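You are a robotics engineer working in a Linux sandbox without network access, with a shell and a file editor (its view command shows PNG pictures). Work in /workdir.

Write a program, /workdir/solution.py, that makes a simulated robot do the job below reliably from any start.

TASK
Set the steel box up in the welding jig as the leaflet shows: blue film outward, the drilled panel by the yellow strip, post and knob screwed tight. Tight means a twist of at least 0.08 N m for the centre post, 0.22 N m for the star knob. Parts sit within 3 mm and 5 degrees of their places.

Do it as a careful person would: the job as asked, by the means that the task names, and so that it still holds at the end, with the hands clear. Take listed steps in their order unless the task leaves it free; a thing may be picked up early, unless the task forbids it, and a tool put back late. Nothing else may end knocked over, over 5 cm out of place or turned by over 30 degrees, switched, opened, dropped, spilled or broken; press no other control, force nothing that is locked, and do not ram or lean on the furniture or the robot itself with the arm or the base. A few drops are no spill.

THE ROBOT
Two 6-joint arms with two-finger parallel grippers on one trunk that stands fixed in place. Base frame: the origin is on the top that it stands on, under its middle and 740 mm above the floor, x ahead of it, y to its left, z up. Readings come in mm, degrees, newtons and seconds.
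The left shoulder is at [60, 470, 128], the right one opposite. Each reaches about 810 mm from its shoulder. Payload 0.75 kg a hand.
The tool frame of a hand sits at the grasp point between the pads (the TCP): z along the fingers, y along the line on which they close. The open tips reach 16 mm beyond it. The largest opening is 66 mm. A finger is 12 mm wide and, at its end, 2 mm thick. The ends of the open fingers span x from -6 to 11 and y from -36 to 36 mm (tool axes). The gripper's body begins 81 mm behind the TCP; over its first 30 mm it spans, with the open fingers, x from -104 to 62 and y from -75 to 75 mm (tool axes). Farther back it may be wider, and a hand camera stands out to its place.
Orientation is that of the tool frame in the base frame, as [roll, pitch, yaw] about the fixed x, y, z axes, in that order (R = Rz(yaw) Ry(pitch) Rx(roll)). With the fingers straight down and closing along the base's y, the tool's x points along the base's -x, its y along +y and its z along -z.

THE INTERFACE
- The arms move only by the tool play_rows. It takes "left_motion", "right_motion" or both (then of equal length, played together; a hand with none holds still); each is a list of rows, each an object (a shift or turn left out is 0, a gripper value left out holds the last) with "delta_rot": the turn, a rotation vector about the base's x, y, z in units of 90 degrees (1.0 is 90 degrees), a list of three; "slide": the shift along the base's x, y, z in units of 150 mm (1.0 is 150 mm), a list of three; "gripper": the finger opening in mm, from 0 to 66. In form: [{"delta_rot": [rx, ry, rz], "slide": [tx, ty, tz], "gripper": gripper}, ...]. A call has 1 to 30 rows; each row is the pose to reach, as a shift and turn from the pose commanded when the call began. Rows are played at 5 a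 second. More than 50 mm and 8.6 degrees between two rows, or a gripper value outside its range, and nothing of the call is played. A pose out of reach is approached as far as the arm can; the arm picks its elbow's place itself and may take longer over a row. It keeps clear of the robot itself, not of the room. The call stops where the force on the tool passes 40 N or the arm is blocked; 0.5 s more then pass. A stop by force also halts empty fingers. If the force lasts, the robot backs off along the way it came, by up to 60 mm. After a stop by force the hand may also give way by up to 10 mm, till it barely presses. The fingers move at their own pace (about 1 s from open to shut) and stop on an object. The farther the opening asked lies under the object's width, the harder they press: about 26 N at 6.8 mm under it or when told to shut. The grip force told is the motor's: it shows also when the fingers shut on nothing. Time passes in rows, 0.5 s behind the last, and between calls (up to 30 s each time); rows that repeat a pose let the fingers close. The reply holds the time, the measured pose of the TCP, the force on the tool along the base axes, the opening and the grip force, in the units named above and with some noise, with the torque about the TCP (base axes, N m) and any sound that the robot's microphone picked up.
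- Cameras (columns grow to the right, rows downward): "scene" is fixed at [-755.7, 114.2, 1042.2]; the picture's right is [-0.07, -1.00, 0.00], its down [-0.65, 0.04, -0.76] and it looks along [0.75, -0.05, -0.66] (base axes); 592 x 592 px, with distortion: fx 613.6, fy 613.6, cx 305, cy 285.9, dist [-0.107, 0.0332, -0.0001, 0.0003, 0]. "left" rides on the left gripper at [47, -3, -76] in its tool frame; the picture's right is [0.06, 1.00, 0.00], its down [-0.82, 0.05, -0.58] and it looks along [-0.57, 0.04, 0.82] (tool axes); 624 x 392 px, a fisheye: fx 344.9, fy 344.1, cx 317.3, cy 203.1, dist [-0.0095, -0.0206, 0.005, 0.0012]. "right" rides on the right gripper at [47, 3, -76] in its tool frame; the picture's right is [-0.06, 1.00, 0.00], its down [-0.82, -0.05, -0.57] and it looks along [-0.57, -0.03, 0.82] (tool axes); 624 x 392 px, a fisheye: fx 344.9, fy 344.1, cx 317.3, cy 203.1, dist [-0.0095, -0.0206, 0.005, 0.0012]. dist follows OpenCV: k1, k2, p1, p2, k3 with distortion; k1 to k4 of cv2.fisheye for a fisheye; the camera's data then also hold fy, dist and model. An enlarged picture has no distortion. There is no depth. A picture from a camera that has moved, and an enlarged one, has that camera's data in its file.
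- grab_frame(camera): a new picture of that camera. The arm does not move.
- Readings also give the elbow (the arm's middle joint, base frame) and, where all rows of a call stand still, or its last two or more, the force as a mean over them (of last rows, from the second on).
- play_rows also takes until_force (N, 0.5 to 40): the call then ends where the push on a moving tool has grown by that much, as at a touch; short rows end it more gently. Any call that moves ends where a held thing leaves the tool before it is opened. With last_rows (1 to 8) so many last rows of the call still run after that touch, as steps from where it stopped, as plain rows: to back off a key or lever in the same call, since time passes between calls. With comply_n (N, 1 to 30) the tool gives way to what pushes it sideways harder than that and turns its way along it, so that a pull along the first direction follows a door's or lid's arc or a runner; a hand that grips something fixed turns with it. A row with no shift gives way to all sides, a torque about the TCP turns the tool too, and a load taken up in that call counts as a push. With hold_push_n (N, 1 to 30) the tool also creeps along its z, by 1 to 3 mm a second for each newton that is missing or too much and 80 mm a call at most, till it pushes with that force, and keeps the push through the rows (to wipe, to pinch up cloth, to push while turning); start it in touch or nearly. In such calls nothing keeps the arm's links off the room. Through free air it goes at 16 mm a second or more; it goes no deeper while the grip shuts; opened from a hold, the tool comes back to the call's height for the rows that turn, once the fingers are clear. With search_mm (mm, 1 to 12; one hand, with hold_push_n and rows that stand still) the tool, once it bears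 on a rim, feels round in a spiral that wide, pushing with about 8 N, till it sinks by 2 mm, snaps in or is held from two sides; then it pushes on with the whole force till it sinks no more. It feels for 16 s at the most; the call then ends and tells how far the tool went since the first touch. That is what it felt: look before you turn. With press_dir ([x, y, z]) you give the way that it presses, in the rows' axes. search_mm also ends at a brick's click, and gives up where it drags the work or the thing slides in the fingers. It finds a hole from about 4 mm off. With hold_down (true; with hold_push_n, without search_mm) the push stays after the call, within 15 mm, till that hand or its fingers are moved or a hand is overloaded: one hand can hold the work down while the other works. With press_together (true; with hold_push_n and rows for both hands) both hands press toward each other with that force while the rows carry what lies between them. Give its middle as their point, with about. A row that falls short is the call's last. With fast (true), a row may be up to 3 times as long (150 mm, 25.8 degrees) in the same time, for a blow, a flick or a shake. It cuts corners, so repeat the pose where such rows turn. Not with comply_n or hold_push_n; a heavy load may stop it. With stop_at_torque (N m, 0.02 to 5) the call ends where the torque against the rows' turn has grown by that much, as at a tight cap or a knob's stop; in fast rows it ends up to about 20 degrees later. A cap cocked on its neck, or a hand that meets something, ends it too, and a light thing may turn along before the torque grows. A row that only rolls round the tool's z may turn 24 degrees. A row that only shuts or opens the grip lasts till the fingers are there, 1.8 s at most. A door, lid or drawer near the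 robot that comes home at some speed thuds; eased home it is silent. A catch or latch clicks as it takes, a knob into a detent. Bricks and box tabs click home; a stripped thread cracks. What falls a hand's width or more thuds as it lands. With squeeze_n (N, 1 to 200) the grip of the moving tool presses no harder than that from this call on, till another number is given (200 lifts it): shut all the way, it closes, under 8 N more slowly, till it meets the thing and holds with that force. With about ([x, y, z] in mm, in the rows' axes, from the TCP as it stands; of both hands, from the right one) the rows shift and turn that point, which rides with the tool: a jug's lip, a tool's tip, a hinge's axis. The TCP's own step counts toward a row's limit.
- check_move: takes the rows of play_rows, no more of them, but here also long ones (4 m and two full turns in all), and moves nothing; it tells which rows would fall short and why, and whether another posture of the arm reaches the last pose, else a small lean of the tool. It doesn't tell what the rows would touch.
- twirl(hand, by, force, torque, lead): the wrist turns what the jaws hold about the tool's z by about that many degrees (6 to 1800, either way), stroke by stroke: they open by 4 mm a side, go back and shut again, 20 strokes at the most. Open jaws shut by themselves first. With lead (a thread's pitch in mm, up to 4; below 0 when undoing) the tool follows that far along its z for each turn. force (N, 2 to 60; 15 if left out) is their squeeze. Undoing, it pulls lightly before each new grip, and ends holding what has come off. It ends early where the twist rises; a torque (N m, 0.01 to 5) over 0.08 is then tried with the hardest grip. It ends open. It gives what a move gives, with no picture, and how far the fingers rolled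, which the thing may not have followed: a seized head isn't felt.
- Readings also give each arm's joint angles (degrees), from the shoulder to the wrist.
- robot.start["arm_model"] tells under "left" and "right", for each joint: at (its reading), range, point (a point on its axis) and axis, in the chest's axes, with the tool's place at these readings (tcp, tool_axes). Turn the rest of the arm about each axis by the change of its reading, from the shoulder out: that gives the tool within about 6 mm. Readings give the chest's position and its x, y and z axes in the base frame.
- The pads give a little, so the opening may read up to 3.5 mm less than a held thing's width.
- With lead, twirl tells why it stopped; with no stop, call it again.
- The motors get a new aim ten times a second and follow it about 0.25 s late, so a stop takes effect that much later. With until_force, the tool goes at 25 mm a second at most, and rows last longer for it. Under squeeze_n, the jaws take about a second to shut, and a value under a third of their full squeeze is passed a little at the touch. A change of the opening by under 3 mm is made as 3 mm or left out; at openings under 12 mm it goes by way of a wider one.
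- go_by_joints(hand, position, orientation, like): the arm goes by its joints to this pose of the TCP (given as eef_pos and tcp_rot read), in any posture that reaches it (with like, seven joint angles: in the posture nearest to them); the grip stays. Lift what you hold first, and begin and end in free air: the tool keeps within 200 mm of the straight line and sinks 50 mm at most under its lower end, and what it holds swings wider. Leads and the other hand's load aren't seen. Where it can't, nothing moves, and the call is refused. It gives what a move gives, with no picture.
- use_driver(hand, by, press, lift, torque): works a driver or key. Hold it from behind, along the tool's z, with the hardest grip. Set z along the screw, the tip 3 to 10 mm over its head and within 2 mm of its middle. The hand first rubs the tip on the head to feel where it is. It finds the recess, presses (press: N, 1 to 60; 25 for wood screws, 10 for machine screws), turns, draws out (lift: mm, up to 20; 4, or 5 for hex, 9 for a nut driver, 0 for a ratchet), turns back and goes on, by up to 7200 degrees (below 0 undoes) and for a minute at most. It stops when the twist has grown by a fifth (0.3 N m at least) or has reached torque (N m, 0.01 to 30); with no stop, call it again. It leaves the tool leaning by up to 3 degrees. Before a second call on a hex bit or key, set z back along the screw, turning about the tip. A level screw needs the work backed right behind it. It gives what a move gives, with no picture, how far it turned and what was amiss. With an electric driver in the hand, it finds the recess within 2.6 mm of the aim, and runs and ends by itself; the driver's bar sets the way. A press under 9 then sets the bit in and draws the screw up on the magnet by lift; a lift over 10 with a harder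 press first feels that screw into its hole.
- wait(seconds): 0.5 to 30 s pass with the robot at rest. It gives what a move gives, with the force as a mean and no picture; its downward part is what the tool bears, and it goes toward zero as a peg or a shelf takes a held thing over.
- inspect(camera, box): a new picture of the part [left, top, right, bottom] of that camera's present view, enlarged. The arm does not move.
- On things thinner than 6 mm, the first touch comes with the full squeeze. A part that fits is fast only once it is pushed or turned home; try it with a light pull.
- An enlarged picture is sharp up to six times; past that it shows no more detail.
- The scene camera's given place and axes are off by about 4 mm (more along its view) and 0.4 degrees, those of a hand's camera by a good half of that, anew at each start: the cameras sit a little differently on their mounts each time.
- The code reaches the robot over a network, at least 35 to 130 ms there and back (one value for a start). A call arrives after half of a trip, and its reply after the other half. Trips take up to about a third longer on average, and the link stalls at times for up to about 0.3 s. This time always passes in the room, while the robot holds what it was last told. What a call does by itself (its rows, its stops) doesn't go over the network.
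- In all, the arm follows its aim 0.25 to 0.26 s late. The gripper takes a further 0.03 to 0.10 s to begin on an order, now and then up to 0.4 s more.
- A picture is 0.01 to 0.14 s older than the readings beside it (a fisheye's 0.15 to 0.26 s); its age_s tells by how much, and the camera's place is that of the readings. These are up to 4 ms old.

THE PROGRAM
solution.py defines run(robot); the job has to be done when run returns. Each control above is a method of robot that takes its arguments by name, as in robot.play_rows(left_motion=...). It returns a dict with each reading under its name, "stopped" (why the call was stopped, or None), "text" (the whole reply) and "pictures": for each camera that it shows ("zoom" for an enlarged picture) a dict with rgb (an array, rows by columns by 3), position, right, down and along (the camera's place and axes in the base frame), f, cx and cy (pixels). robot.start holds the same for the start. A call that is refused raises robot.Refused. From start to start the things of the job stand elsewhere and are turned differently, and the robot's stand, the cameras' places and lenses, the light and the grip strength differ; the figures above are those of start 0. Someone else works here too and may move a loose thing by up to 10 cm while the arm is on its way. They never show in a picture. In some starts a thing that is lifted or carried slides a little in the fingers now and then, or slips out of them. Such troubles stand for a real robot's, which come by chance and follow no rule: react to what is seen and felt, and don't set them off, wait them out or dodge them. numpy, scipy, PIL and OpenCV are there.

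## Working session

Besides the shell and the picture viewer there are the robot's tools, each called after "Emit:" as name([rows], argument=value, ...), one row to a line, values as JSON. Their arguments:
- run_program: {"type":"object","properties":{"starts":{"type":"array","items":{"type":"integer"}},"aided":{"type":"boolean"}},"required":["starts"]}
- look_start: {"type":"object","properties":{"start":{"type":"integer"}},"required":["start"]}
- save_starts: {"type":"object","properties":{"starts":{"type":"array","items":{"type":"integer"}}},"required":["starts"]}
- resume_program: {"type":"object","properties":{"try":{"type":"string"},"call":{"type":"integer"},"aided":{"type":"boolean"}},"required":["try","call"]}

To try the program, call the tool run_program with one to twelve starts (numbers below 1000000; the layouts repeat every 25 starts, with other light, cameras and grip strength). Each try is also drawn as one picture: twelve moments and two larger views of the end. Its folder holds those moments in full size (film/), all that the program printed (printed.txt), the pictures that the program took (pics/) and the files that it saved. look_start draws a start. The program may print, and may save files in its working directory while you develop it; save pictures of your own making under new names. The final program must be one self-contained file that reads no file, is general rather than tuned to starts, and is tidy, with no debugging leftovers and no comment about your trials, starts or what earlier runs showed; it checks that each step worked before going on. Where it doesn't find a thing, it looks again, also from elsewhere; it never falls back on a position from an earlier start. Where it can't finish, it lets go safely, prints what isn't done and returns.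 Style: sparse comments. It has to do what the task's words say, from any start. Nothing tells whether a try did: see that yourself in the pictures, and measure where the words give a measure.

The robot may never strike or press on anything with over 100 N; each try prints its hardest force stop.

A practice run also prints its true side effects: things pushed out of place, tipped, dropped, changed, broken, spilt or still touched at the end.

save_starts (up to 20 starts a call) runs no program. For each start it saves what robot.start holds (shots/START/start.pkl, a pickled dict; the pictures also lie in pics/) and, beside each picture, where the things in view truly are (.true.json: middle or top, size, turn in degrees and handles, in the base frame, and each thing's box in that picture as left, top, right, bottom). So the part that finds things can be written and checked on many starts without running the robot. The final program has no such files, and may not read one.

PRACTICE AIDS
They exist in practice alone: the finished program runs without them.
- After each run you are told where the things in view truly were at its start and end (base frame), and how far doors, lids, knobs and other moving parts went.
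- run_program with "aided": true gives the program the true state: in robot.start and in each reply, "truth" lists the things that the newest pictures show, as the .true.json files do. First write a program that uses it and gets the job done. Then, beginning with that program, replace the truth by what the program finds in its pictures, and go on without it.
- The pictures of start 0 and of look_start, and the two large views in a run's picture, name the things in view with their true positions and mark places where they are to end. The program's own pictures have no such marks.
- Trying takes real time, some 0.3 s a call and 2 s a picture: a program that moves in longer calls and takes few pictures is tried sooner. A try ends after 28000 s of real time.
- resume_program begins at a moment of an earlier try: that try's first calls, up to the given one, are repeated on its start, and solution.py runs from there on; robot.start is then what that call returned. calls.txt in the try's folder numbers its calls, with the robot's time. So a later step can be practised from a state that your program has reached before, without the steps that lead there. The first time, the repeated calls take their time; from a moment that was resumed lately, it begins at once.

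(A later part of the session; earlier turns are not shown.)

Emit:
run_program(starts=[20,21,22,23,24,32,37,39,50,51,55,56], aided=false)

```text
start 20: the program ran to its end; ended at 11 s after 12 calls; force stops 0; side effects: none; picture: runs/036_start20/film.png
truly, at the start (base frame, mm): slotted block middle [160.0, 353.0, 14.0], turned 174.0 degrees; drilled side panel middle [458.0, 530.0, 45.0], turned -32.0 degrees; slotted block middle [54.0, 107.0, 14.0], turned 119.0 degrees; short side panel middle [434.0, 491.0, 45.0], turned -32.0 degrees; slotted block middle [108.0, 187.0, 14.0], turned -20.0 degrees; long side panel middle [483.0, 569.0, 45.0], turned -32.0 degrees; slotted block middle [174.0, 10.0, 14.0], turned -138.0 degrees; short side panel middle [410.0, 452.0, 45.0], turned -32.0 degrees; purge ring middle [436.0, 159.0, 7.0], turned -3.0 degrees; top cover middle [243.0, -92.0, 15.0], turned 134.0 degrees; thrust washer middle [675.0, 437.0, 17.0], turned 13.0 degrees; centre post middle [669.0, 486.0, 70.0], turned -115.0 degrees; star knob middle [655.0, 270.0, 12.0], turned 85.0 degrees; panel rack middle [446.0, 511.0, 14.0], turned -122.0 degrees; peg board middle [637.0, 418.0, 12.0], turned -115.0 degrees
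truly, at the end (base frame, mm): slotted block middle [160.0, 353.0, 14.0], turned 174.0 degrees; drilled side panel middle [458.0, 530.0, 45.0], turned -32.0 degrees; slotted block middle [54.0, 107.0, 14.0], turned 119.0 degrees; short side panel middle [434.0, 491.0, 45.0], turned -32.0 degrees; slotted block middle [108.0, 187.0, 14.0], turned -20.0 degrees; long side panel middle [483.0, 569.0, 45.0], turned -32.0 degrees; slotted block middle [174.0, 10.0, 14.0], turned -138.0 degrees; short side panel middle [410.0, 452.0, 45.0], turned -32.0 degrees; purge ring middle [436.0, 159.0, 7.0], turned -3.0 degrees; top cover middle [243.0, -92.0, 15.0], turned 134.0 degrees; thrust washer middle [675.0, 437.0, 17.0], turned 13.0 degrees; centre post middle [669.0, 486.0, 70.0], turned -115.0 degrees; star knob middle [655.0, 270.0, 12.0], turned 85.0 degrees; panel rack middle [446.0, 511.0, 14.0], turned -122.0 degrees; leaflet middle [544.0, 22.0, 133.0], turned -135.0 degrees
Traceback (most recent call last):
  File "solution.py", line 2388, in run
    job.assemble()
    ~~~~~~~~~~~~^^
  File "solution.py", line 2369, in assemble
    self.get_bearings()
    ~~~~~~~~~~~~~~~~~^^
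  File "solution.py", line 1815, in get_bearings
    self.learn(self.views[-1], 60 if len(arm.model.sights) < 3 else 24)
    ~~~~~~~~~~^^^^^^^^^^^^^^^^^^^^^^^^^^^^^^^^^^^^^^^^^^^^^^^^^^^^^^^^^
  File "solution.py", line 1834, in learn
    fit = best(self.fit_stack(view, jig, T, LOOSE, (6, 6, 4, 3, 2)) for _, T in sorted(tries, key=lambda t: -t[0])[:2])
  File "solution.py", line 777, in best
    return max(fits, key=lambda f: f.score, default=Fit(np.eye(4)))
  File "solution.py", line 1834, in <genexpr>
    fit = best(self.fit_stack(view, jig, T, LOOSE, (6, 6, 4, 3, 2)) for _, T in sorted(tries, key=lambda t: -t[0])[:2])
               ~~~~~~~~~~~~~~^^^^^^^^^^^^^^^^^^^^^^^^^^^^^^^^^^^^^^
  File "solution.py", line 1790, in fit_stack
    return refine([view], self.world.group(base), start, sigma, reaches, self.screens(*self.world.stack(base)))
                          ^^^^^^^^^^^^^^^^
AttributeError: 'World' object has no attribute 'group'
real 9 s, sim 11 s

start 21: the program ran to its end; ended at 11 s after 12 calls; force stops 0; side effects: none; picture: runs/036_start21/film.png
truly, at the start (base frame, mm): slotted block middle [508.0, 228.0, 14.0], turned 4.0 degrees; drilled side panel middle [535.0, 498.0, 45.0], turned -42.0 degrees; slotted block middle [57.0, 231.0, 14.0], turned -115.0 degrees; short side panel middle [504.0, 464.0, 45.0], turned -42.0 degrees; slotted block middle [93.0, 135.0, 14.0], turned -132.0 degrees; long side panel middle [567.0, 532.0, 45.0], turned -42.0 degrees; slotted block middle [330.0, 49.0, 14.0], turned 167.0 degrees; short side panel middle [473.0, 430.0, 45.0], turned -42.0 degrees; purge ring middle [688.0, 353.0, 19.0], turned 105.0 degrees; top cover middle [183.0, -69.0, 15.0], turned 112.0 degrees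; thrust washer middle [749.0, 549.0, 5.0], turned 77.0 degrees; centre post middle [736.0, 407.0, 70.0], turned -110.0 degrees; star knob middle [698.0, 207.0, 18.0], turned 12.0 degrees; panel rack middle [520.0, 481.0, 14.0], turned -132.0 degrees; leaflet middle [550.0, 28.0, 133.0], turned -135.0 degrees
truly, at the end (base frame, mm): slotted block middle [508.0, 228.0, 14.0], turned 4.0 degrees; drilled side panel middle [535.0, 498.0, 45.0], turned -42.0 degrees; slotted block middle [57.0, 231.0, 14.0], turned -115.0 degrees; short side panel middle [504.0, 464.0, 45.0], turned -42.0 degrees; slotted block middle [93.0, 135.0, 14.0], turned -132.0 degrees; long side panel middle [567.0, 532.0, 45.0], turned -42.0 degrees; slotted block middle [330.0, 49.0, 14.0], turned 167.0 degrees; short side panel middle [473.0, 430.0, 45.0], turned -42.0 degrees; purge ring middle [688.0, 353.0, 19.0], turned 105.0 degrees; top cover middle [183.0, -69.0, 15.0], turned 112.0 degrees; thrust washer middle [749.0, 549.0, 5.0], turned 77.0 degrees; centre post middle [736.0, 407.0, 70.0], turned -110.0 degrees; star knob middle [698.0, 207.0, 18.0], turned 12.0 degrees; panel rack middle [520.0, 481.0, 14.0], turned -132.0 degrees; leaflet middle [550.0, 28.0, 133.0], turned -135.0 degrees
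Traceback (most recent call last):
  File "solution.py", line 2388, in run
    job.assemble()
    ~~~~~~~~~~~~^^
  File "solution.py", line 2369, in assemble
    self.get_bearings()
    ~~~~~~~~~~~~~~~~~^^
  File "solution.py", line 1815, in get_bearings
    self.learn(self.views[-1], 60 if len(arm.model.sights) < 3 else 24)
    ~~~~~~~~~~^^^^^^^^^^^^^^^^^^^^^^^^^^^^^^^^^^^^^^^^^^^^^^^^^^^^^^^^^
  File "solution.py", line 1834, in learn
    fit = best(self.fit_stack(view, jig, T, LOOSE, (6, 6, 4, 3, 2)) for _, T in sorted(tries, key=lambda t: -t[0])[:2])
  File "solution.py", line 777, in best
    return max(fits, key=lambda f: f.score, default=Fit(np.eye(4)))
  File "solution.py", line 1834, in <genexpr>
    fit = best(self.fit_stack(view, jig, T, LOOSE, (6, 6, 4, 3, 2)) for _, T in sorted(tries, key=lambda t: -t[0])[:2])
               ~~~~~~~~~~~~~~^^^^^^^^^^^^^^^^^^^^^^^^^^^^^^^^^^^^^^
  File "solution.py", line 1790, in fit_stack
    return refine([view], self.world.group(base), start, sigma, reaches, self.screens(*self.world.stack(base)))
                          ^^^^^^^^^^^^^^^^
AttributeError: 'World' object has no attribute 'group'
real 10 s, sim 11 s

start 22: the program ran to its end; ended at 12 s after 12 calls; force stops 0; side effects: none; picture: runs/036_start22/film.png
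truly, at the start (base frame, mm): slotted block middle [329.0, -18.0, 14.0], turned 132.0 degrees; drilled side panel middle [458.0, 575.0, 45.0], turned -32.0 degrees; slotted block middle [116.0, 154.0, 14.0], turned -162.0 degrees; short side panel middle [433.0, 536.0, 45.0], turned -32.0 degrees; slotted block middle [463.0, 158.0, 14.0], turned -47.0 degrees; long side panel middle [482.0, 614.0, 45.0], turned -32.0 degrees; slotted block middle [121.0, 29.0, 14.0], turned -157.0 degrees; short side panel middle [409.0, 497.0, 45.0], turned -32.0 degrees; purge ring middle [776.0, 381.0, 7.0], turned -50.0 degrees; top cover middle [197.0, -112.0, 15.0], turned 50.0 degrees; thrust washer middle [753.0, 586.0, 5.0], turned -3.0 degrees; centre post middle [625.0, 477.0, 70.0], turned -113.0 degrees; star knob middle [651.0, 322.0, 12.0], turned -177.0 degrees; panel rack middle [446.0, 556.0, 14.0], turned -122.0 degrees; peg board middle [596.0, 408.0, 12.0], turned -113.0 degrees
truly, at the end (base frame, mm): slotted block middle [329.0, -18.0, 14.0], turned 132.0 degrees; drilled side panel middle [458.0, 575.0, 45.0], turned -32.0 degrees; slotted block middle [116.0, 154.0, 14.0], turned -162.0 degrees; short side panel middle [433.0, 536.0, 45.0], turned -32.0 degrees; slotted block middle [463.0, 158.0, 14.0], turned -47.0 degrees; long side panel middle [482.0, 614.0, 45.0], turned -32.0 degrees; slotted block middle [121.0, 29.0, 14.0], turned -157.0 degrees; short side panel middle [409.0, 497.0, 45.0], turned -32.0 degrees; purge ring middle [776.0, 381.0, 7.0], turned -50.0 degrees; top cover middle [197.0, -112.0, 15.0], turned 50.0 degrees; thrust washer middle [753.0, 586.0, 5.0], turned -3.0 degrees; centre post middle [625.0, 477.0, 70.0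], turned -113.0 degrees; star knob middle [651.0, 322.0, 12.0], turned -177.0 degrees; panel rack middle [446.0, 556.0, 14.0], turned -122.0 degrees; peg board middle [596.0, 408.0, 12.0], turned -113.0 degrees; leaflet middle [600.0, 72.0, 133.0], turned -133.0 degrees
Traceback (most recent call last):
  File "solution.py", line 2388, in run
    job.assemble()
    ~~~~~~~~~~~~^^
  File "solution.py", line 2369, in assemble
    self.get_bearings()
    ~~~~~~~~~~~~~~~~~^^
  File "solution.py", line 1815, in get_bearings
    self.learn(self.views[-1], 60 if len(arm.model.sights) < 3 else 24)
    ~~~~~~~~~~^^^^^^^^^^^^^^^^^^^^^^^^^^^^^^^^^^^^^^^^^^^^^^^^^^^^^^^^^
  File "solution.py", line 1834, in learn
    fit = best(self.fit_stack(view, jig, T, LOOSE, (6, 6, 4, 3, 2)) for _, T in sorted(tries, key=lambda t: -t[0])[:2])
  File "solution.py", line 777, in best
    return max(fits, key=lambda f: f.score, default=Fit(np.eye(4)))
  File "solution.py", line 1834, in <genexpr>
    fit = best(self.fit_stack(view, jig, T, LOOSE, (6, 6, 4, 3, 2)) for _, T in sorted(tries, key=lambda t: -t[0])[:2])
               ~~~~~~~~~~~~~~^^^^^^^^^^^^^^^^^^^^^^^^^^^^^^^^^^^^^^
  File "solution.py", line 1790, in fit_stack
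    return refine([view], self.world.group(base), start, sigma, reaches, self.screens(*self.world.stack(base)))
                          ^^^^^^^^^^^^^^^^
AttributeError: 'World' object has no attribute 'group'
real 8 s, sim 12 s

start 23: the program ran to its end; ended at 11 s after 12 calls; force stops 0; side effects: none; picture: runs/036_start23/film.png
truly, at the start (base frame, mm): slotted block middle [112.0, 258.0, 14.0], turned -35.0 degrees; drilled side panel middle [454.0, 570.0, 45.0], turned -41.0 degrees; slotted block middle [225.0, 380.0, 14.0], turned -104.0 degrees; short side panel middle [424.0, 536.0, 45.0], turned -41.0 degrees; slotted block middle [227.0, 69.0, 14.0], turned 99.0 degrees; long side panel middle [484.0, 605.0, 45.0], turned -41.0 degrees; slotted block middle [411.0, 126.0, 14.0], turned 42.0 degrees; short side panel middle [394.0, 501.0, 45.0], turned -41.0 degrees; purge ring middle [745.0, 332.0, 7.0], turned -158.0 degrees; top cover middle [83.0, -123.0, 15.0], turned -124.0 degrees; thrust washer middle [529.0, 485.0, 14.0], turned 160.0 degrees; centre post middle [613.0, 518.0, 70.0], turned -135.0 degrees; star knob middle [471.0, 378.0, 18.0], turned -31.0 degrees; panel rack middle [439.0, 553.0, 14.0], turned -131.0 degrees; peg board middle [560.0, 465.0, 12.0], turned -135.0 degrees
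truly, at the end (base frame, mm): slotted block middle [112.0, 258.0, 14.0], turned -35.0 degrees; drilled side panel middle [454.0, 570.0, 45.0], turned -41.0 degrees; slotted block middle [225.0, 380.0, 14.0], turned -104.0 degrees; short side panel middle [424.0, 536.0, 45.0], turned -41.0 degrees; slotted block middle [227.0, 69.0, 14.0], turned 99.0 degrees; long side panel middle [484.0, 605.0, 45.0], turned -41.0 degrees; slotted block middle [411.0, 126.0, 14.0], turned 42.0 degrees; short side panel middle [394.0, 501.0, 45.0], turned -41.0 degrees; purge ring middle [745.0, 332.0, 7.0], turned -158.0 degrees; top cover middle [83.0, -123.0, 15.0], turned -124.0 degrees; thrust washer middle [529.0, 485.0, 14.0], turned 160.0 degrees; centre post middle [613.0, 518.0, 70.0], turned -135.0 degrees; star knob middle [471.0, 378.0, 18.0], turned -31.0 degrees; panel rack middle [439.0, 553.0, 14.0], turned -131.0 degrees; leaflet middle [573.0, 36.0, 133.0], turned -137.0 degrees
Traceback (most recent call last):
  File "solution.py", line 2388, in run
    job.assemble()
    ~~~~~~~~~~~~^^
  File "solution.py", line 2369, in assemble
    self.get_bearings()
    ~~~~~~~~~~~~~~~~~^^
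  File "solution.py", line 1815, in get_bearings
    self.learn(self.views[-1], 60 if len(arm.model.sights) < 3 else 24)
    ~~~~~~~~~~^^^^^^^^^^^^^^^^^^^^^^^^^^^^^^^^^^^^^^^^^^^^^^^^^^^^^^^^^
  File "solution.py", line 1834, in learn
    fit = best(self.fit_stack(view, jig, T, LOOSE, (6, 6, 4, 3, 2)) for _, T in sorted(tries, key=lambda t: -t[0])[:2])
  File "solution.py", line 777, in best
    return max(fits, key=lambda f: f.score, default=Fit(np.eye(4)))
  File "solution.py", line 1834, in <genexpr>
    fit = best(self.fit_stack(view, jig, T, LOOSE, (6, 6, 4, 3, 2)) for _, T in sorted(tries, key=lambda t: -t[0])[:2])
               ~~~~~~~~~~~~~~^^^^^^^^^^^^^^^^^^^^^^^^^^^^^^^^^^^^^^
  File "solution.py", line 1790, in fit_stack
    return refine([view], self.world.group(base), start, sigma, reaches, self.screens(*self.world.stack(base)))
                          ^^^^^^^^^^^^^^^^
AttributeError: 'World' object has no attribute 'group'
real 10 s, sim 11 s

start 24: the program ran to its end; ended at 11 s after 12 calls; force stops 0; side effects: none; picture: runs/036_start24/film.png
truly, at the start (base frame, mm): slotted block middle [106.0, 293.0, 14.0], turned -144.0 degrees; drilled side panel middle [366.0, 445.0, 45.0], turned -32.0 degrees; slotted block middle [120.0, -22.0, 14.0], turned 103.0 degrees; short side panel middle [342.0, 406.0, 45.0], turned -32.0 degrees; slotted block middle [54.0, 69.0, 14.0], turned -46.0 degrees; long side panel middle [391.0, 484.0, 45.0], turned -32.0 degrees; slotted block middle [189.0, 16.0, 14.0], turned 137.0 degrees; short side panel middle [317.0, 367.0, 45.0], turned -32.0 degrees; purge ring middle [731.0, 378.0, 7.0], turned 64.0 degrees; top cover middle [82.0, -238.0, 15.0], turned 94.0 degrees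; thrust washer middle [551.0, 352.0, 17.0], turned -126.0 degrees; centre post middle [608.0, 348.0, 70.0], turned -156.0 degrees; star knob middle [443.0, 214.0, 12.0], turned 141.0 degrees; panel rack middle [354.0, 426.0, 14.0], turned -122.0 degrees; peg board middle [540.0, 317.0, 12.0], turned -156.0 degrees
truly, at the end (base frame, mm): slotted block middle [106.0, 293.0, 14.0], turned -144.0 degrees; drilled side panel middle [366.0, 445.0, 45.0], turned -32.0 degrees; slotted block middle [120.0, -22.0, 14.0], turned 103.0 degrees; short side panel middle [342.0, 406.0, 45.0], turned -32.0 degrees; slotted block middle [54.0, 69.0, 14.0], turned -46.0 degrees; long side panel middle [391.0, 484.0, 45.0], turned -32.0 degrees; slotted block middle [189.0, 16.0, 14.0], turned 137.0 degrees; short side panel middle [317.0, 367.0, 45.0], turned -32.0 degrees; purge ring middle [731.0, 378.0, 7.0], turned 64.0 degrees; top cover middle [82.0, -238.0, 15.0], turned 94.0 degrees; thrust washer middle [551.0, 352.0, 17.0], turned -126.0 degrees; centre post middle [608.0, 348.0, 70.0], turned -156.0 degrees; star knob middle [443.0, 214.0, 12.0], turned 141.0 degrees; panel rack middle [354.0, 426.0, 14.0], turned -122.0 degrees; leaflet middle [497.0, -5.0, 133.0], turned -140.0 degrees
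Traceback (most recent call last):
  File "solution.py", line 2388, in run
    job.assemble()
    ~~~~~~~~~~~~^^
  File "solution.py", line 2369, in assemble
    self.get_bearings()
    ~~~~~~~~~~~~~~~~~^^
  File "solution.py", line 1815, in get_bearings
    self.learn(self.views[-1], 60 if len(arm.model.sights) < 3 else 24)
    ~~~~~~~~~~^^^^^^^^^^^^^^^^^^^^^^^^^^^^^^^^^^^^^^^^^^^^^^^^^^^^^^^^^
  File "solution.py", line 1834, in learn
    fit = best(self.fit_stack(view, jig, T, LOOSE, (6, 6, 4, 3, 2)) for _, T in sorted(tries, key=lambda t: -t[0])[:2])
  File "solution.py", line 777, in best
    return max(fits, key=lambda f: f.score, default=Fit(np.eye(4)))
  File "solution.py", line 1834, in <genexpr>
    fit = best(self.fit_stack(view, jig, T, LOOSE, (6, 6, 4, 3, 2)) for _, T in sorted(tries, key=lambda t: -t[0])[:2])
               ~~~~~~~~~~~~~~^^^^^^^^^^^^^^^^^^^^^^^^^^^^^^^^^^^^^^
  File "solution.py", line 1790, in fit_stack
    return refine([view], self.world.group(base), start, sigma, reaches, self.screens(*self.world.stack(base)))
                          ^^^^^^^^^^^^^^^^
AttributeError: 'World' object has no attribute 'group'
real 8 s, sim 11 s

start 32: the program ran to its end; ended at 11 s after 12 calls; force stops 0; side effects: none; picture: runs/036_start32/film.png
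truly, at the start (base frame, mm): slotted block middle [124.0, 119.0, 14.0], turned -98.0 degrees; drilled side panel middle [429.0, 510.0, 45.0], turned -35.0 degrees; slotted block middle [201.0, 82.0, 14.0], turned 44.0 degrees; short side panel middle [402.0, 472.0, 45.0], turned -35.0 degrees; slotted block middle [257.0, 29.0, 14.0], turned 71.0 degrees; long side panel middle [455.0, 548.0, 45.0], turned -35.0 degrees; slotted block middle [0.0, 188.0, 14.0], turned 63.0 degrees; short side panel middle [376.0, 434.0, 45.0], turned -35.0 degrees; purge ring middle [462.0, 380.0, 7.0], turned 41.0 degrees; top cover middle [215.0, -154.0, 15.0], turned 80.0 degrees; thrust washer middle [686.0, 494.0, 5.0], turned 6.0 degrees; centre post middle [629.0, 428.0, 70.0], turned -145.0 degrees; star knob middle [663.0, 279.0, 12.0], turned -124.0 degrees; panel rack middle [415.0, 491.0, 14.0], turned -125.0 degrees; peg board middle [567.0, 386.0, 12.0], turned -145.0 degrees
truly, at the end (base frame, mm): slotted block middle [124.0, 119.0, 14.0], turned -98.0 degrees; drilled side panel middle [429.0, 510.0, 45.0], turned -35.0 degrees; slotted block middle [201.0, 82.0, 14.0], turned 44.0 degrees; short side panel middle [402.0, 472.0, 45.0], turned -35.0 degrees; slotted block middle [257.0, 29.0, 14.0], turned 71.0 degrees; long side panel middle [455.0, 548.0, 45.0], turned -35.0 degrees; slotted block middle [0.0, 188.0, 14.0], turned 63.0 degrees; short side panel middle [376.0, 434.0, 45.0], turned -35.0 degrees; purge ring middle [462.0, 380.0, 7.0], turned 41.0 degrees; top cover middle [215.0, -154.0, 15.0], turned 80.0 degrees; thrust washer middle [686.0, 494.0, 5.0], turned 6.0 degrees; centre post middle [629.0, 428.0, 70.0], turned -145.0 degrees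; star knob middle [663.0, 279.0, 12.0], turned -124.0 degrees; panel rack middle [415.0, 491.0, 14.0], turned -125.0 degrees; leaflet middle [495.0, 36.0, 133.0], turned -131.0 degrees; peg board middle [567.0, 386.0, 12.0], turned -145.0 degrees
Traceback (most recent call last):
  File "solution.py", line 2388, in run
    job.assemble()
    ~~~~~~~~~~~~^^
  File "solution.py", line 2369, in assemble
    self.get_bearings()
    ~~~~~~~~~~~~~~~~~^^
  File "solution.py", line 1815, in get_bearings
    self.learn(self.views[-1], 60 if len(arm.model.sights) < 3 else 24)
    ~~~~~~~~~~^^^^^^^^^^^^^^^^^^^^^^^^^^^^^^^^^^^^^^^^^^^^^^^^^^^^^^^^^
  File "solution.py", line 1834, in learn
    fit = best(self.fit_stack(view, jig, T, LOOSE, (6, 6, 4, 3, 2)) for _, T in sorted(tries, key=lambda t: -t[0])[:2])
  File "solution.py", line 777, in best
    return max(fits, key=lambda f: f.score, default=Fit(np.eye(4)))
  File "solution.py", line 1834, in <genexpr>
    fit = best(self.fit_stack(view, jig, T, LOOSE, (6, 6, 4, 3, 2)) for _, T in sorted(tries, key=lambda t: -t[0])[:2])
               ~~~~~~~~~~~~~~^^^^^^^^^^^^^^^^^^^^^^^^^^^^^^^^^^^^^^
  File "solution.py", line 1790, in fit_stack
    return refine([view], self.world.group(base), start, sigma, reaches, self.screens(*self.world.stack(base)))
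                          ^^^^^^^^^^^^^^^^
AttributeError: 'World' object has no attribute 'group'
real 10 s, sim 11 s

start 37: the program ran to its end; ended at 11 s after 12 calls; force stops 0; side effects: none; picture: runs/036_start37/film.png
truly, at the start (base frame, mm): slotted block middle [137.0, 131.0, 14.0], turned -161.0 degrees; drilled side panel middle [438.0, 542.0, 45.0], turned -41.0 degrees; slotted block middle [284.0, 20.0, 14.0], turned -66.0 degrees; short side panel middle [407.0, 507.0, 45.0], turned -41.0 degrees; slotted block middle [88.0, 291.0, 14.0], turned -76.0 degrees; long side panel middle [468.0, 577.0, 45.0], turned -41.0 degrees; slotted block middle [361.0, 73.0, 14.0], turned -148.0 degrees; short side panel middle [377.0, 473.0, 45.0], turned -41.0 degrees; purge ring middle [467.0, 316.0, 7.0], turned 141.0 degrees; top cover middle [225.0, -180.0, 15.0], turned 113.0 degrees; thrust washer middle [421.0, 398.0, 5.0], turned -126.0 degrees; centre post middle [684.0, 458.0, 70.0], turned -163.0 degrees; star knob middle [515.0, 428.0, 24.0], turned 0.0 degrees; panel rack middle [423.0, 525.0, 14.0], turned -131.0 degrees; peg board middle [612.0, 436.0, 12.0], turned -163.0 degrees
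truly, at the end (base frame, mm): slotted block middle [137.0, 131.0, 14.0], turned -161.0 degrees; drilled side panel middle [438.0, 542.0, 45.0], turned -41.0 degrees; slotted block middle [284.0, 20.0, 14.0], turned -66.0 degrees; short side panel middle [407.0, 507.0, 45.0], turned -41.0 degrees; slotted block middle [88.0, 291.0, 14.0], turned -76.0 degrees; long side panel middle [468.0, 577.0, 45.0], turned -41.0 degrees; slotted block middle [361.0, 73.0, 14.0], turned -148.0 degrees; short side panel middle [377.0, 473.0, 45.0], turned -41.0 degrees; purge ring middle [467.0, 316.0, 7.0], turned 141.0 degrees; top cover middle [225.0, -180.0, 15.0], turned 113.0 degrees; thrust washer middle [421.0, 398.0, 5.0], turned -126.0 degrees; centre post middle [684.0, 458.0, 70.0], turned -163.0 degrees; star knob middle [515.0, 428.0, 24.0], turned 0.0 degrees; panel rack middle [423.0, 525.0, 14.0], turned -131.0 degrees; leaflet middle [506.0, -6.0, 133.0], turned -129.0 degrees
Traceback (most recent call last):
  File "solution.py", line 2388, in run
    job.assemble()
    ~~~~~~~~~~~~^^
  File "solution.py", line 2369, in assemble
    self.get_bearings()
    ~~~~~~~~~~~~~~~~~^^
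  File "solution.py", line 1815, in get_bearings
    self.learn(self.views[-1], 60 if len(arm.model.sights) < 3 else 24)
    ~~~~~~~~~~^^^^^^^^^^^^^^^^^^^^^^^^^^^^^^^^^^^^^^^^^^^^^^^^^^^^^^^^^
  File "solution.py", line 1834, in learn
    fit = best(self.fit_stack(view, jig, T, LOOSE, (6, 6, 4, 3, 2)) for _, T in sorted(tries, key=lambda t: -t[0])[:2])
  File "solution.py", line 777, in best
    return max(fits, key=lambda f: f.score, default=Fit(np.eye(4)))
  File "solution.py", line 1834, in <genexpr>
    fit = best(self.fit_stack(view, jig, T, LOOSE, (6, 6, 4, 3, 2)) for _, T in sorted(tries, key=lambda t: -t[0])[:2])
               ~~~~~~~~~~~~~~^^^^^^^^^^^^^^^^^^^^^^^^^^^^^^^^^^^^^^
  File "solution.py", line 1790, in fit_stack
    return refine([view], self.world.group(base), start, sigma, reaches, self.screens(*self.world.stack(base)))
                          ^^^^^^^^^^^^^^^^
AttributeError: 'World' object has no attribute 'group'
real 10 s, sim 11 s

start 39: the program ran to its end; ended at 12 s after 12 calls; force stops 0; side effects: none; picture: runs/036_start39/film.png
truly, at the start (base frame, mm): slotted block middle [92.0, 177.0, 14.0], turned 32.0 degrees; drilled side panel middle [556.0, 481.0, 45.0], turned -48.0 degrees; slotted block middle [224.0, 49.0, 14.0], turned -84.0 degrees; short side panel middle [522.0, 451.0, 45.0], turned -48.0 degrees; slotted block middle [382.0, 70.0, 14.0], turned 18.0 degrees; long side panel middle [590.0, 512.0, 45.0], turned -48.0 degrees; slotted block middle [104.0, 86.0, 14.0], turned 16.0 degrees; short side panel middle [488.0, 420.0, 45.0], turned -48.0 degrees; purge ring middle [518.0, 297.0, 7.0], turned 7.0 degrees; top cover middle [238.0, -186.0, 15.0], turned -31.0 degrees; thrust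 washer middle [391.0, 501.0, 5.0], turned -149.0 degrees; centre post middle [721.0, 456.0, 70.0], turned -107.0 degrees; star knob middle [756.0, 289.0, 12.0], turned 72.0 degrees; panel rack middle [539.0, 466.0, 14.0], turned -138.0 degrees; peg board middle [699.0, 384.0, 12.0], turned -107.0 degrees
truly, at the end (base frame, mm): slotted block middle [92.0, 177.0, 14.0], turned 32.0 degrees; drilled side panel middle [556.0, 481.0, 45.0], turned -48.0 degrees; slotted block middle [224.0, 49.0, 14.0], turned -84.0 degrees; short side panel middle [522.0, 451.0, 45.0], turned -48.0 degrees; slotted block middle [382.0, 70.0, 14.0], turned 18.0 degrees; long side panel middle [590.0, 512.0, 45.0], turned -48.0 degrees; slotted block middle [104.0, 86.0, 14.0], turned 16.0 degrees; short side panel middle [488.0, 420.0, 45.0], turned -48.0 degrees; purge ring middle [518.0, 297.0, 7.0], turned 7.0 degrees; top cover middle [238.0, -186.0, 15.0], turned -31.0 degrees; thrust washer middle [391.0, 501.0, 5.0], turned -149.0 degrees; centre post middle [721.0, 456.0, 70.0], turned -107.0 degrees; star knob middle [756.0, 289.0, 12.0], turned 72.0 degrees; panel rack middle [539.0, 466.0, 14.0], turned -138.0 degrees; leaflet middle [564.0, 25.0, 133.0], turned -134.0 degrees
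Traceback (most recent call last):
  File "solution.py", line 2388, in run
    job.assemble()
    ~~~~~~~~~~~~^^
  File "solution.py", line 2369, in assemble
    self.get_bearings()
    ~~~~~~~~~~~~~~~~~^^
  File "solution.py", line 1815, in get_bearings
    self.learn(self.views[-1], 60 if len(arm.model.sights) < 3 else 24)
    ~~~~~~~~~~^^^^^^^^^^^^^^^^^^^^^^^^^^^^^^^^^^^^^^^^^^^^^^^^^^^^^^^^^
  File "solution.py", line 1834, in learn
    fit = best(self.fit_stack(view, jig, T, LOOSE, (6, 6, 4, 3, 2)) for _, T in sorted(tries, key=lambda t: -t[0])[:2])
  File "solution.py", line 777, in best
    return max(fits, key=lambda f: f.score, default=Fit(np.eye(4)))
  File "solution.py", line 1834, in <genexpr>
    fit = best(self.fit_stack(view, jig, T, LOOSE, (6, 6, 4, 3, 2)) for _, T in sorted(tries, key=lambda t: -t[0])[:2])
               ~~~~~~~~~~~~~~^^^^^^^^^^^^^^^^^^^^^^^^^^^^^^^^^^^^^^
  File "solution.py", line 1790, in fit_stack
    return refine([view], self.world.group(base), start, sigma, reaches, self.screens(*self.world.stack(base)))
                          ^^^^^^^^^^^^^^^^
AttributeError: 'World' object has no attribute 'group'
real 8 s, sim 12 s

start 50: the program ran to its end; ended at 11 s after 12 calls; force stops 0; side effects: none; picture: runs/036_start50/film.png
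truly, at the start (base frame, mm): slotted block middle [422.0, 146.0, 14.0], turned -1.0 degrees; drilled side panel middle [454.0, 492.0, 45.0], turned -62.0 degrees; slotted block middle [344.0, 56.0, 14.0], turned -148.0 degrees; short side panel middle [413.0, 470.0, 45.0], turned -62.0 degrees; slotted block middle [92.0, 115.0, 14.0], turned 55.0 degrees; long side panel middle [495.0, 513.0, 45.0], turned -62.0 degrees; slotted block middle [214.0, 63.0, 14.0], turned -154.0 degrees; short side panel middle [373.0, 449.0, 45.0], turned -62.0 degrees; purge ring middle [659.0, 492.0, 7.0], turned 42.0 degrees; top cover middle [153.0, -81.0, 15.0], turned -31.0 degrees; thrust washer middle [778.0, 344.0, 5.0], turned 162.0 degrees; centre post middle [584.0, 421.0, 70.0], turned -106.0 degrees; star knob middle [528.0, 199.0, 12.0], turned 160.0 degrees; panel rack middle [434.0, 481.0, 14.0], turned -152.0 degrees; peg board middle [563.0, 349.0, 12.0], turned -106.0 degrees
truly, at the end (base frame, mm): slotted block middle [422.0, 146.0, 14.0], turned -1.0 degrees; drilled side panel middle [454.0, 492.0, 45.0], turned -62.0 degrees; slotted block middle [344.0, 56.0, 14.0], turned -148.0 degrees; short side panel middle [413.0, 470.0, 45.0], turned -62.0 degrees; slotted block middle [92.0, 115.0, 14.0], turned 55.0 degrees; long side panel middle [495.0, 513.0, 45.0], turned -62.0 degrees; slotted block middle [214.0, 63.0, 14.0], turned -154.0 degrees; short side panel middle [373.0, 449.0, 45.0], turned -62.0 degrees; purge ring middle [659.0, 492.0, 7.0], turned 42.0 degrees; top cover middle [153.0, -81.0, 15.0], turned -31.0 degrees; thrust washer middle [778.0, 344.0, 5.0], turned 162.0 degrees; centre post middle [584.0, 421.0, 70.0], turned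 -106.0 degrees; star knob middle [528.0, 199.0, 12.0], turned 160.0 degrees; panel rack middle [434.0, 481.0, 14.0], turned -152.0 degrees; peg board middle [563.0, 349.0, 12.0], turned -106.0 degrees; leaflet middle [601.0, 101.0, 133.0], turned -137.0 degrees
Traceback (most recent call last):
  File "solution.py", line 2388, in run
    job.assemble()
    ~~~~~~~~~~~~^^
  File "solution.py", line 2369, in assemble
    self.get_bearings()
    ~~~~~~~~~~~~~~~~~^^
  File "solution.py", line 1815, in get_bearings
    self.learn(self.views[-1], 60 if len(arm.model.sights) < 3 else 24)
    ~~~~~~~~~~^^^^^^^^^^^^^^^^^^^^^^^^^^^^^^^^^^^^^^^^^^^^^^^^^^^^^^^^^
  File "solution.py", line 1834, in learn
    fit = best(self.fit_stack(view, jig, T, LOOSE, (6, 6, 4, 3, 2)) for _, T in sorted(tries, key=lambda t: -t[0])[:2])
  File "solution.py", line 777, in best
    return max(fits, key=lambda f: f.score, default=Fit(np.eye(4)))
  File "solution.py", line 1834, in <genexpr>
    fit = best(self.fit_stack(view, jig, T, LOOSE, (6, 6, 4, 3, 2)) for _, T in sorted(tries, key=lambda t: -t[0])[:2])
               ~~~~~~~~~~~~~~^^^^^^^^^^^^^^^^^^^^^^^^^^^^^^^^^^^^^^
  File "solution.py", line 1790, in fit_stack
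    return refine([view], self.world.group(base), start, sigma, reaches, self.screens(*self.world.stack(base)))
                          ^^^^^^^^^^^^^^^^
AttributeError: 'World' object has no attribute 'group'
real 9 s, sim 11 s

start 51: the program ran to its end; ended at 10 s after 12 calls; force stops 0; side effects: none; picture: runs/036_start51/film.png
truly, at the start (base frame, mm): slotted block middle [187.0, 156.0, 14.0], turned 118.0 degrees; drilled side panel middle [518.0, 503.0, 45.0], turned -38.0 degrees; slotted block middle [357.0, 157.0, 14.0], turned 110.0 degrees; short side panel middle [490.0, 466.0, 45.0], turned -38.0 degrees; slotted block middle [457.0, 232.0, 14.0], turned 146.0 degrees; long side panel middle [547.0, 539.0, 45.0], turned -38.0 degrees; slotted block middle [86.0, 54.0, 14.0], turned -88.0 degrees; short side panel middle [462.0, 430.0, 45.0], turned -38.0 degrees; purge ring middle [668.0, 338.0, 7.0], turned 56.0 degrees; top cover middle [254.0, -26.0, 15.0], turned 135.0 degrees; thrust washer middle [707.0, 671.0, 5.0], turned 132.0 degrees; centre post middle [696.0, 479.0, 70.0], turned -139.0 degrees; star knob middle [538.0, 365.0, 15.0], turned 174.0 degrees; leaflet middle [544.0, 93.0, 133.0], turned -135.0 degrees; panel rack middle [504.0, 484.0, 14.0], turned -128.0 degrees
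truly, at the end (base frame, mm): slotted block middle [187.0, 156.0, 14.0], turned 118.0 degrees; drilled side panel middle [518.0, 503.0, 45.0], turned -38.0 degrees; slotted block middle [357.0, 157.0, 14.0], turned 110.0 degrees; short side panel middle [490.0, 466.0, 45.0], turned -38.0 degrees; slotted block middle [457.0, 232.0, 14.0], turned 146.0 degrees; long side panel middle [547.0, 539.0, 45.0], turned -38.0 degrees; slotted block middle [86.0, 54.0, 14.0], turned -88.0 degrees; short side panel middle [462.0, 430.0, 45.0], turned -38.0 degrees; purge ring middle [668.0, 338.0, 7.0], turned 56.0 degrees; top cover middle [254.0, -26.0, 15.0], turned 135.0 degrees; thrust washer middle [707.0, 671.0, 5.0], turned 132.0 degrees; centre post middle [696.0, 479.0, 70.0], turned -139.0 degrees; star knob middle [538.0, 365.0, 15.0], turned 174.0 degrees; panel rack middle [504.0, 484.0, 14.0], turned -128.0 degrees; leaflet middle [544.0, 93.0, 133.0], turned -135.0 degrees
Traceback (most recent call last):
  File "solution.py", line 2388, in run
    job.assemble()
    ~~~~~~~~~~~~^^
  File "solution.py", line 2369, in assemble
    self.get_bearings()
    ~~~~~~~~~~~~~~~~~^^
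  File "solution.py", line 1815, in get_bearings
    self.learn(self.views[-1], 60 if len(arm.model.sights) < 3 else 24)
    ~~~~~~~~~~^^^^^^^^^^^^^^^^^^^^^^^^^^^^^^^^^^^^^^^^^^^^^^^^^^^^^^^^^
  File "solution.py", line 1834, in learn
    fit = best(self.fit_stack(view, jig, T, LOOSE, (6, 6, 4, 3, 2)) for _, T in sorted(tries, key=lambda t: -t[0])[:2])
  File "solution.py", line 777, in best
    return max(fits, key=lambda f: f.score, default=Fit(np.eye(4)))
  File "solution.py", line 1834, in <genexpr>
    fit = best(self.fit_stack(view, jig, T, LOOSE, (6, 6, 4, 3, 2)) for _, T in sorted(tries, key=lambda t: -t[0])[:2])
               ~~~~~~~~~~~~~~^^^^^^^^^^^^^^^^^^^^^^^^^^^^^^^^^^^^^^
  File "solution.py", line 1790, in fit_stack
    return refine([view], self.world.group(base), start, sigma, reaches, self.screens(*self.world.stack(base)))
                          ^^^^^^^^^^^^^^^^
AttributeError: 'World' object has no attribute 'group'
real 10 s, sim 10 s

start 55: the program ran to its end; ended at 11 s after 12 calls; force stops 0; side effects: none; picture: runs/036_start55/film.png
truly, at the start (base frame, mm): slotted block middle [203.0, 406.0, 14.0], turned -89.0 degrees; drilled side panel middle [428.0, 522.0, 45.0], turned -60.0 degrees; slotted block middle [-19.0, 141.0, 14.0], turned -122.0 degrees; short side panel middle [388.0, 499.0, 45.0], turned -60.0 degrees; slotted block middle [116.0, 93.0, 14.0], turned -173.0 degrees; long side panel middle [467.0, 545.0, 45.0], turned -60.0 degrees; slotted block middle [301.0, 34.0, 14.0], turned 32.0 degrees; short side panel middle [348.0, 476.0, 45.0], turned -60.0 degrees; purge ring middle [506.0, 348.0, 19.0], turned -161.0 degrees; top cover middle [220.0, -129.0, 15.0], turned 164.0 degrees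; thrust washer middle [675.0, 471.0, 5.0], turned -16.0 degrees; centre post middle [617.0, 426.0, 70.0], turned -146.0 degrees; star knob middle [672.0, 286.0, 12.0], turned 169.0 degrees; panel rack middle [408.0, 510.0, 14.0], turned -150.0 degrees; peg board middle [555.0, 384.0, 12.0], turned -146.0 degrees
truly, at the end (base frame, mm): slotted block middle [203.0, 406.0, 14.0], turned -89.0 degrees; drilled side panel middle [428.0, 522.0, 45.0], turned -60.0 degrees; slotted block middle [-19.0, 141.0, 14.0], turned -122.0 degrees; short side panel middle [388.0, 499.0, 45.0], turned -60.0 degrees; slotted block middle [116.0, 93.0, 14.0], turned -173.0 degrees; long side panel middle [467.0, 545.0, 45.0], turned -60.0 degrees; slotted block middle [301.0, 34.0, 14.0], turned 32.0 degrees; short side panel middle [348.0, 476.0, 45.0], turned -60.0 degrees; purge ring middle [506.0, 348.0, 19.0], turned -161.0 degrees; top cover middle [220.0, -129.0, 15.0], turned 164.0 degrees; thrust washer middle [675.0, 471.0, 5.0], turned -16.0 degrees; centre post middle [617.0, 426.0, 70.0], turned -146.0 degrees; star knob middle [672.0, 286.0, 12.0], turned 169.0 degrees; panel rack middle [408.0, 510.0, 14.0], turned -150.0 degrees; peg board middle [555.0, 384.0, 12.0], turned -146.0 degrees; leaflet middle [541.0, 22.0, 133.0], turned -136.0 degrees
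Traceback (most recent call last):
  File "solution.py", line 2388, in run
    job.assemble()
    ~~~~~~~~~~~~^^
  File "solution.py", line 2369, in assemble
    self.get_bearings()
    ~~~~~~~~~~~~~~~~~^^
  File "solution.py", line 1815, in get_bearings
    self.learn(self.views[-1], 60 if len(arm.model.sights) < 3 else 24)
    ~~~~~~~~~~^^^^^^^^^^^^^^^^^^^^^^^^^^^^^^^^^^^^^^^^^^^^^^^^^^^^^^^^^
  File "solution.py", line 1834, in learn
    fit = best(self.fit_stack(view, jig, T, LOOSE, (6, 6, 4, 3, 2)) for _, T in sorted(tries, key=lambda t: -t[0])[:2])
  File "solution.py", line 777, in best
    return max(fits, key=lambda f: f.score, default=Fit(np.eye(4)))
  File "solution.py", line 1834, in <genexpr>
    fit = best(self.fit_stack(view, jig, T, LOOSE, (6, 6, 4, 3, 2)) for _, T in sorted(tries, key=lambda t: -t[0])[:2])
               ~~~~~~~~~~~~~~^^^^^^^^^^^^^^^^^^^^^^^^^^^^^^^^^^^^^^
  File "solution.py", line 1790, in fit_stack
    return refine([view], self.world.group(base), start, sigma, reaches, self.screens(*self.world.stack(base)))
                          ^^^^^^^^^^^^^^^^
AttributeError: 'World' object has no attribute 'group'
real 10 s, sim 11 s

start 56: the program ran to its end; ended at 12 s after 12 calls; force stops 0; side effects: none; picture: runs/036_start56/film.png
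truly, at the start (base frame, mm): slotted block middle [0.0, 231.0, 14.0], turned -45.0 degrees; drilled side panel middle [422.0, 399.0, 45.0], turned -38.0 degrees; slotted block middle [318.0, 20.0, 14.0], turned 129.0 degrees; short side panel middle [394.0, 362.0, 45.0], turned -38.0 degrees; slotted block middle [66.0, 64.0, 14.0], turned -60.0 degrees; long side panel middle [451.0, 435.0, 45.0], turned -38.0 degrees; slotted block middle [134.0, -9.0, 14.0], turned -112.0 degrees; short side panel middle [366.0, 326.0, 45.0], turned -38.0 degrees; purge ring middle [733.0, 383.0, 7.0], turned -113.0 degrees; top cover middle [135.0, -196.0, 15.0], turned 78.0 degrees; thrust washer middle [490.0, 551.0, 5.0], turned -117.0 degrees; centre post middle [625.0, 359.0, 70.0], turned -148.0 degrees; star knob middle [453.0, 203.0, 12.0], turned 14.0 degrees; panel rack middle [408.0, 380.0, 14.0], turned -128.0 degrees; peg board middle [561.0, 320.0, 12.0], turned -148.0 degrees
truly, at the end (base frame, mm): slotted block middle [0.0, 231.0, 14.0], turned -45.0 degrees; drilled side panel middle [422.0, 399.0, 45.0], turned -38.0 degrees; slotted block middle [318.0, 20.0, 14.0], turned 129.0 degrees; short side panel middle [394.0, 362.0, 45.0], turned -38.0 degrees; slotted block middle [66.0, 64.0, 14.0], turned -60.0 degrees; long side panel middle [451.0, 435.0, 45.0], turned -38.0 degrees; slotted block middle [134.0, -9.0, 14.0], turned -112.0 degrees; short side panel middle [366.0, 326.0, 45.0], turned -38.0 degrees; purge ring middle [733.0, 383.0, 7.0], turned -113.0 degrees; top cover middle [135.0, -196.0, 15.0], turned 78.0 degrees; thrust washer middle [490.0, 551.0, 5.0], turned -117.0 degrees; centre post middle [625.0, 359.0, 70.0], turned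 -148.0 degrees; star knob middle [453.0, 203.0, 12.0], turned 14.0 degrees; panel rack middle [408.0, 380.0, 14.0], turned -128.0 degrees; leaflet middle [521.0, -5.0, 133.0], turned -133.0 degrees
Traceback (most recent call last):
  File "solution.py", line 2388, in run
    job.assemble()
    ~~~~~~~~~~~~^^
  File "solution.py", line 2369, in assemble
    self.get_bearings()
    ~~~~~~~~~~~~~~~~~^^
  File "solution.py", line 1815, in get_bearings
    self.learn(self.views[-1], 60 if len(arm.model.sights) < 3 else 24)
    ~~~~~~~~~~^^^^^^^^^^^^^^^^^^^^^^^^^^^^^^^^^^^^^^^^^^^^^^^^^^^^^^^^^
  File "solution.py", line 1834, in learn
    fit = best(self.fit_stack(view, jig, T, LOOSE, (6, 6, 4, 3, 2)) for _, T in sorted(tries, key=lambda t: -t[0])[:2])
  File "solution.py", line 777, in best
    return max(fits, key=lambda f: f.score, default=Fit(np.eye(4)))
  File "solution.py", line 1834, in <genexpr>
    fit = best(self.fit_stack(view, jig, T, LOOSE, (6, 6, 4, 3, 2)) for _, T in sorted(tries, key=lambda t: -t[0])[:2])
               ~~~~~~~~~~~~~~^^^^^^^^^^^^^^^^^^^^^^^^^^^^^^^^^^^^^^
  File "solution.py", line 1790, in fit_stack
    return refine([view], self.world.group(base), start, sigma, reaches, self.screens(*self.world.stack(base)))
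                          ^^^^^^^^^^^^^^^^
AttributeError: 'World' object has no attribute 'group'
real 11 s, sim 12 s
```

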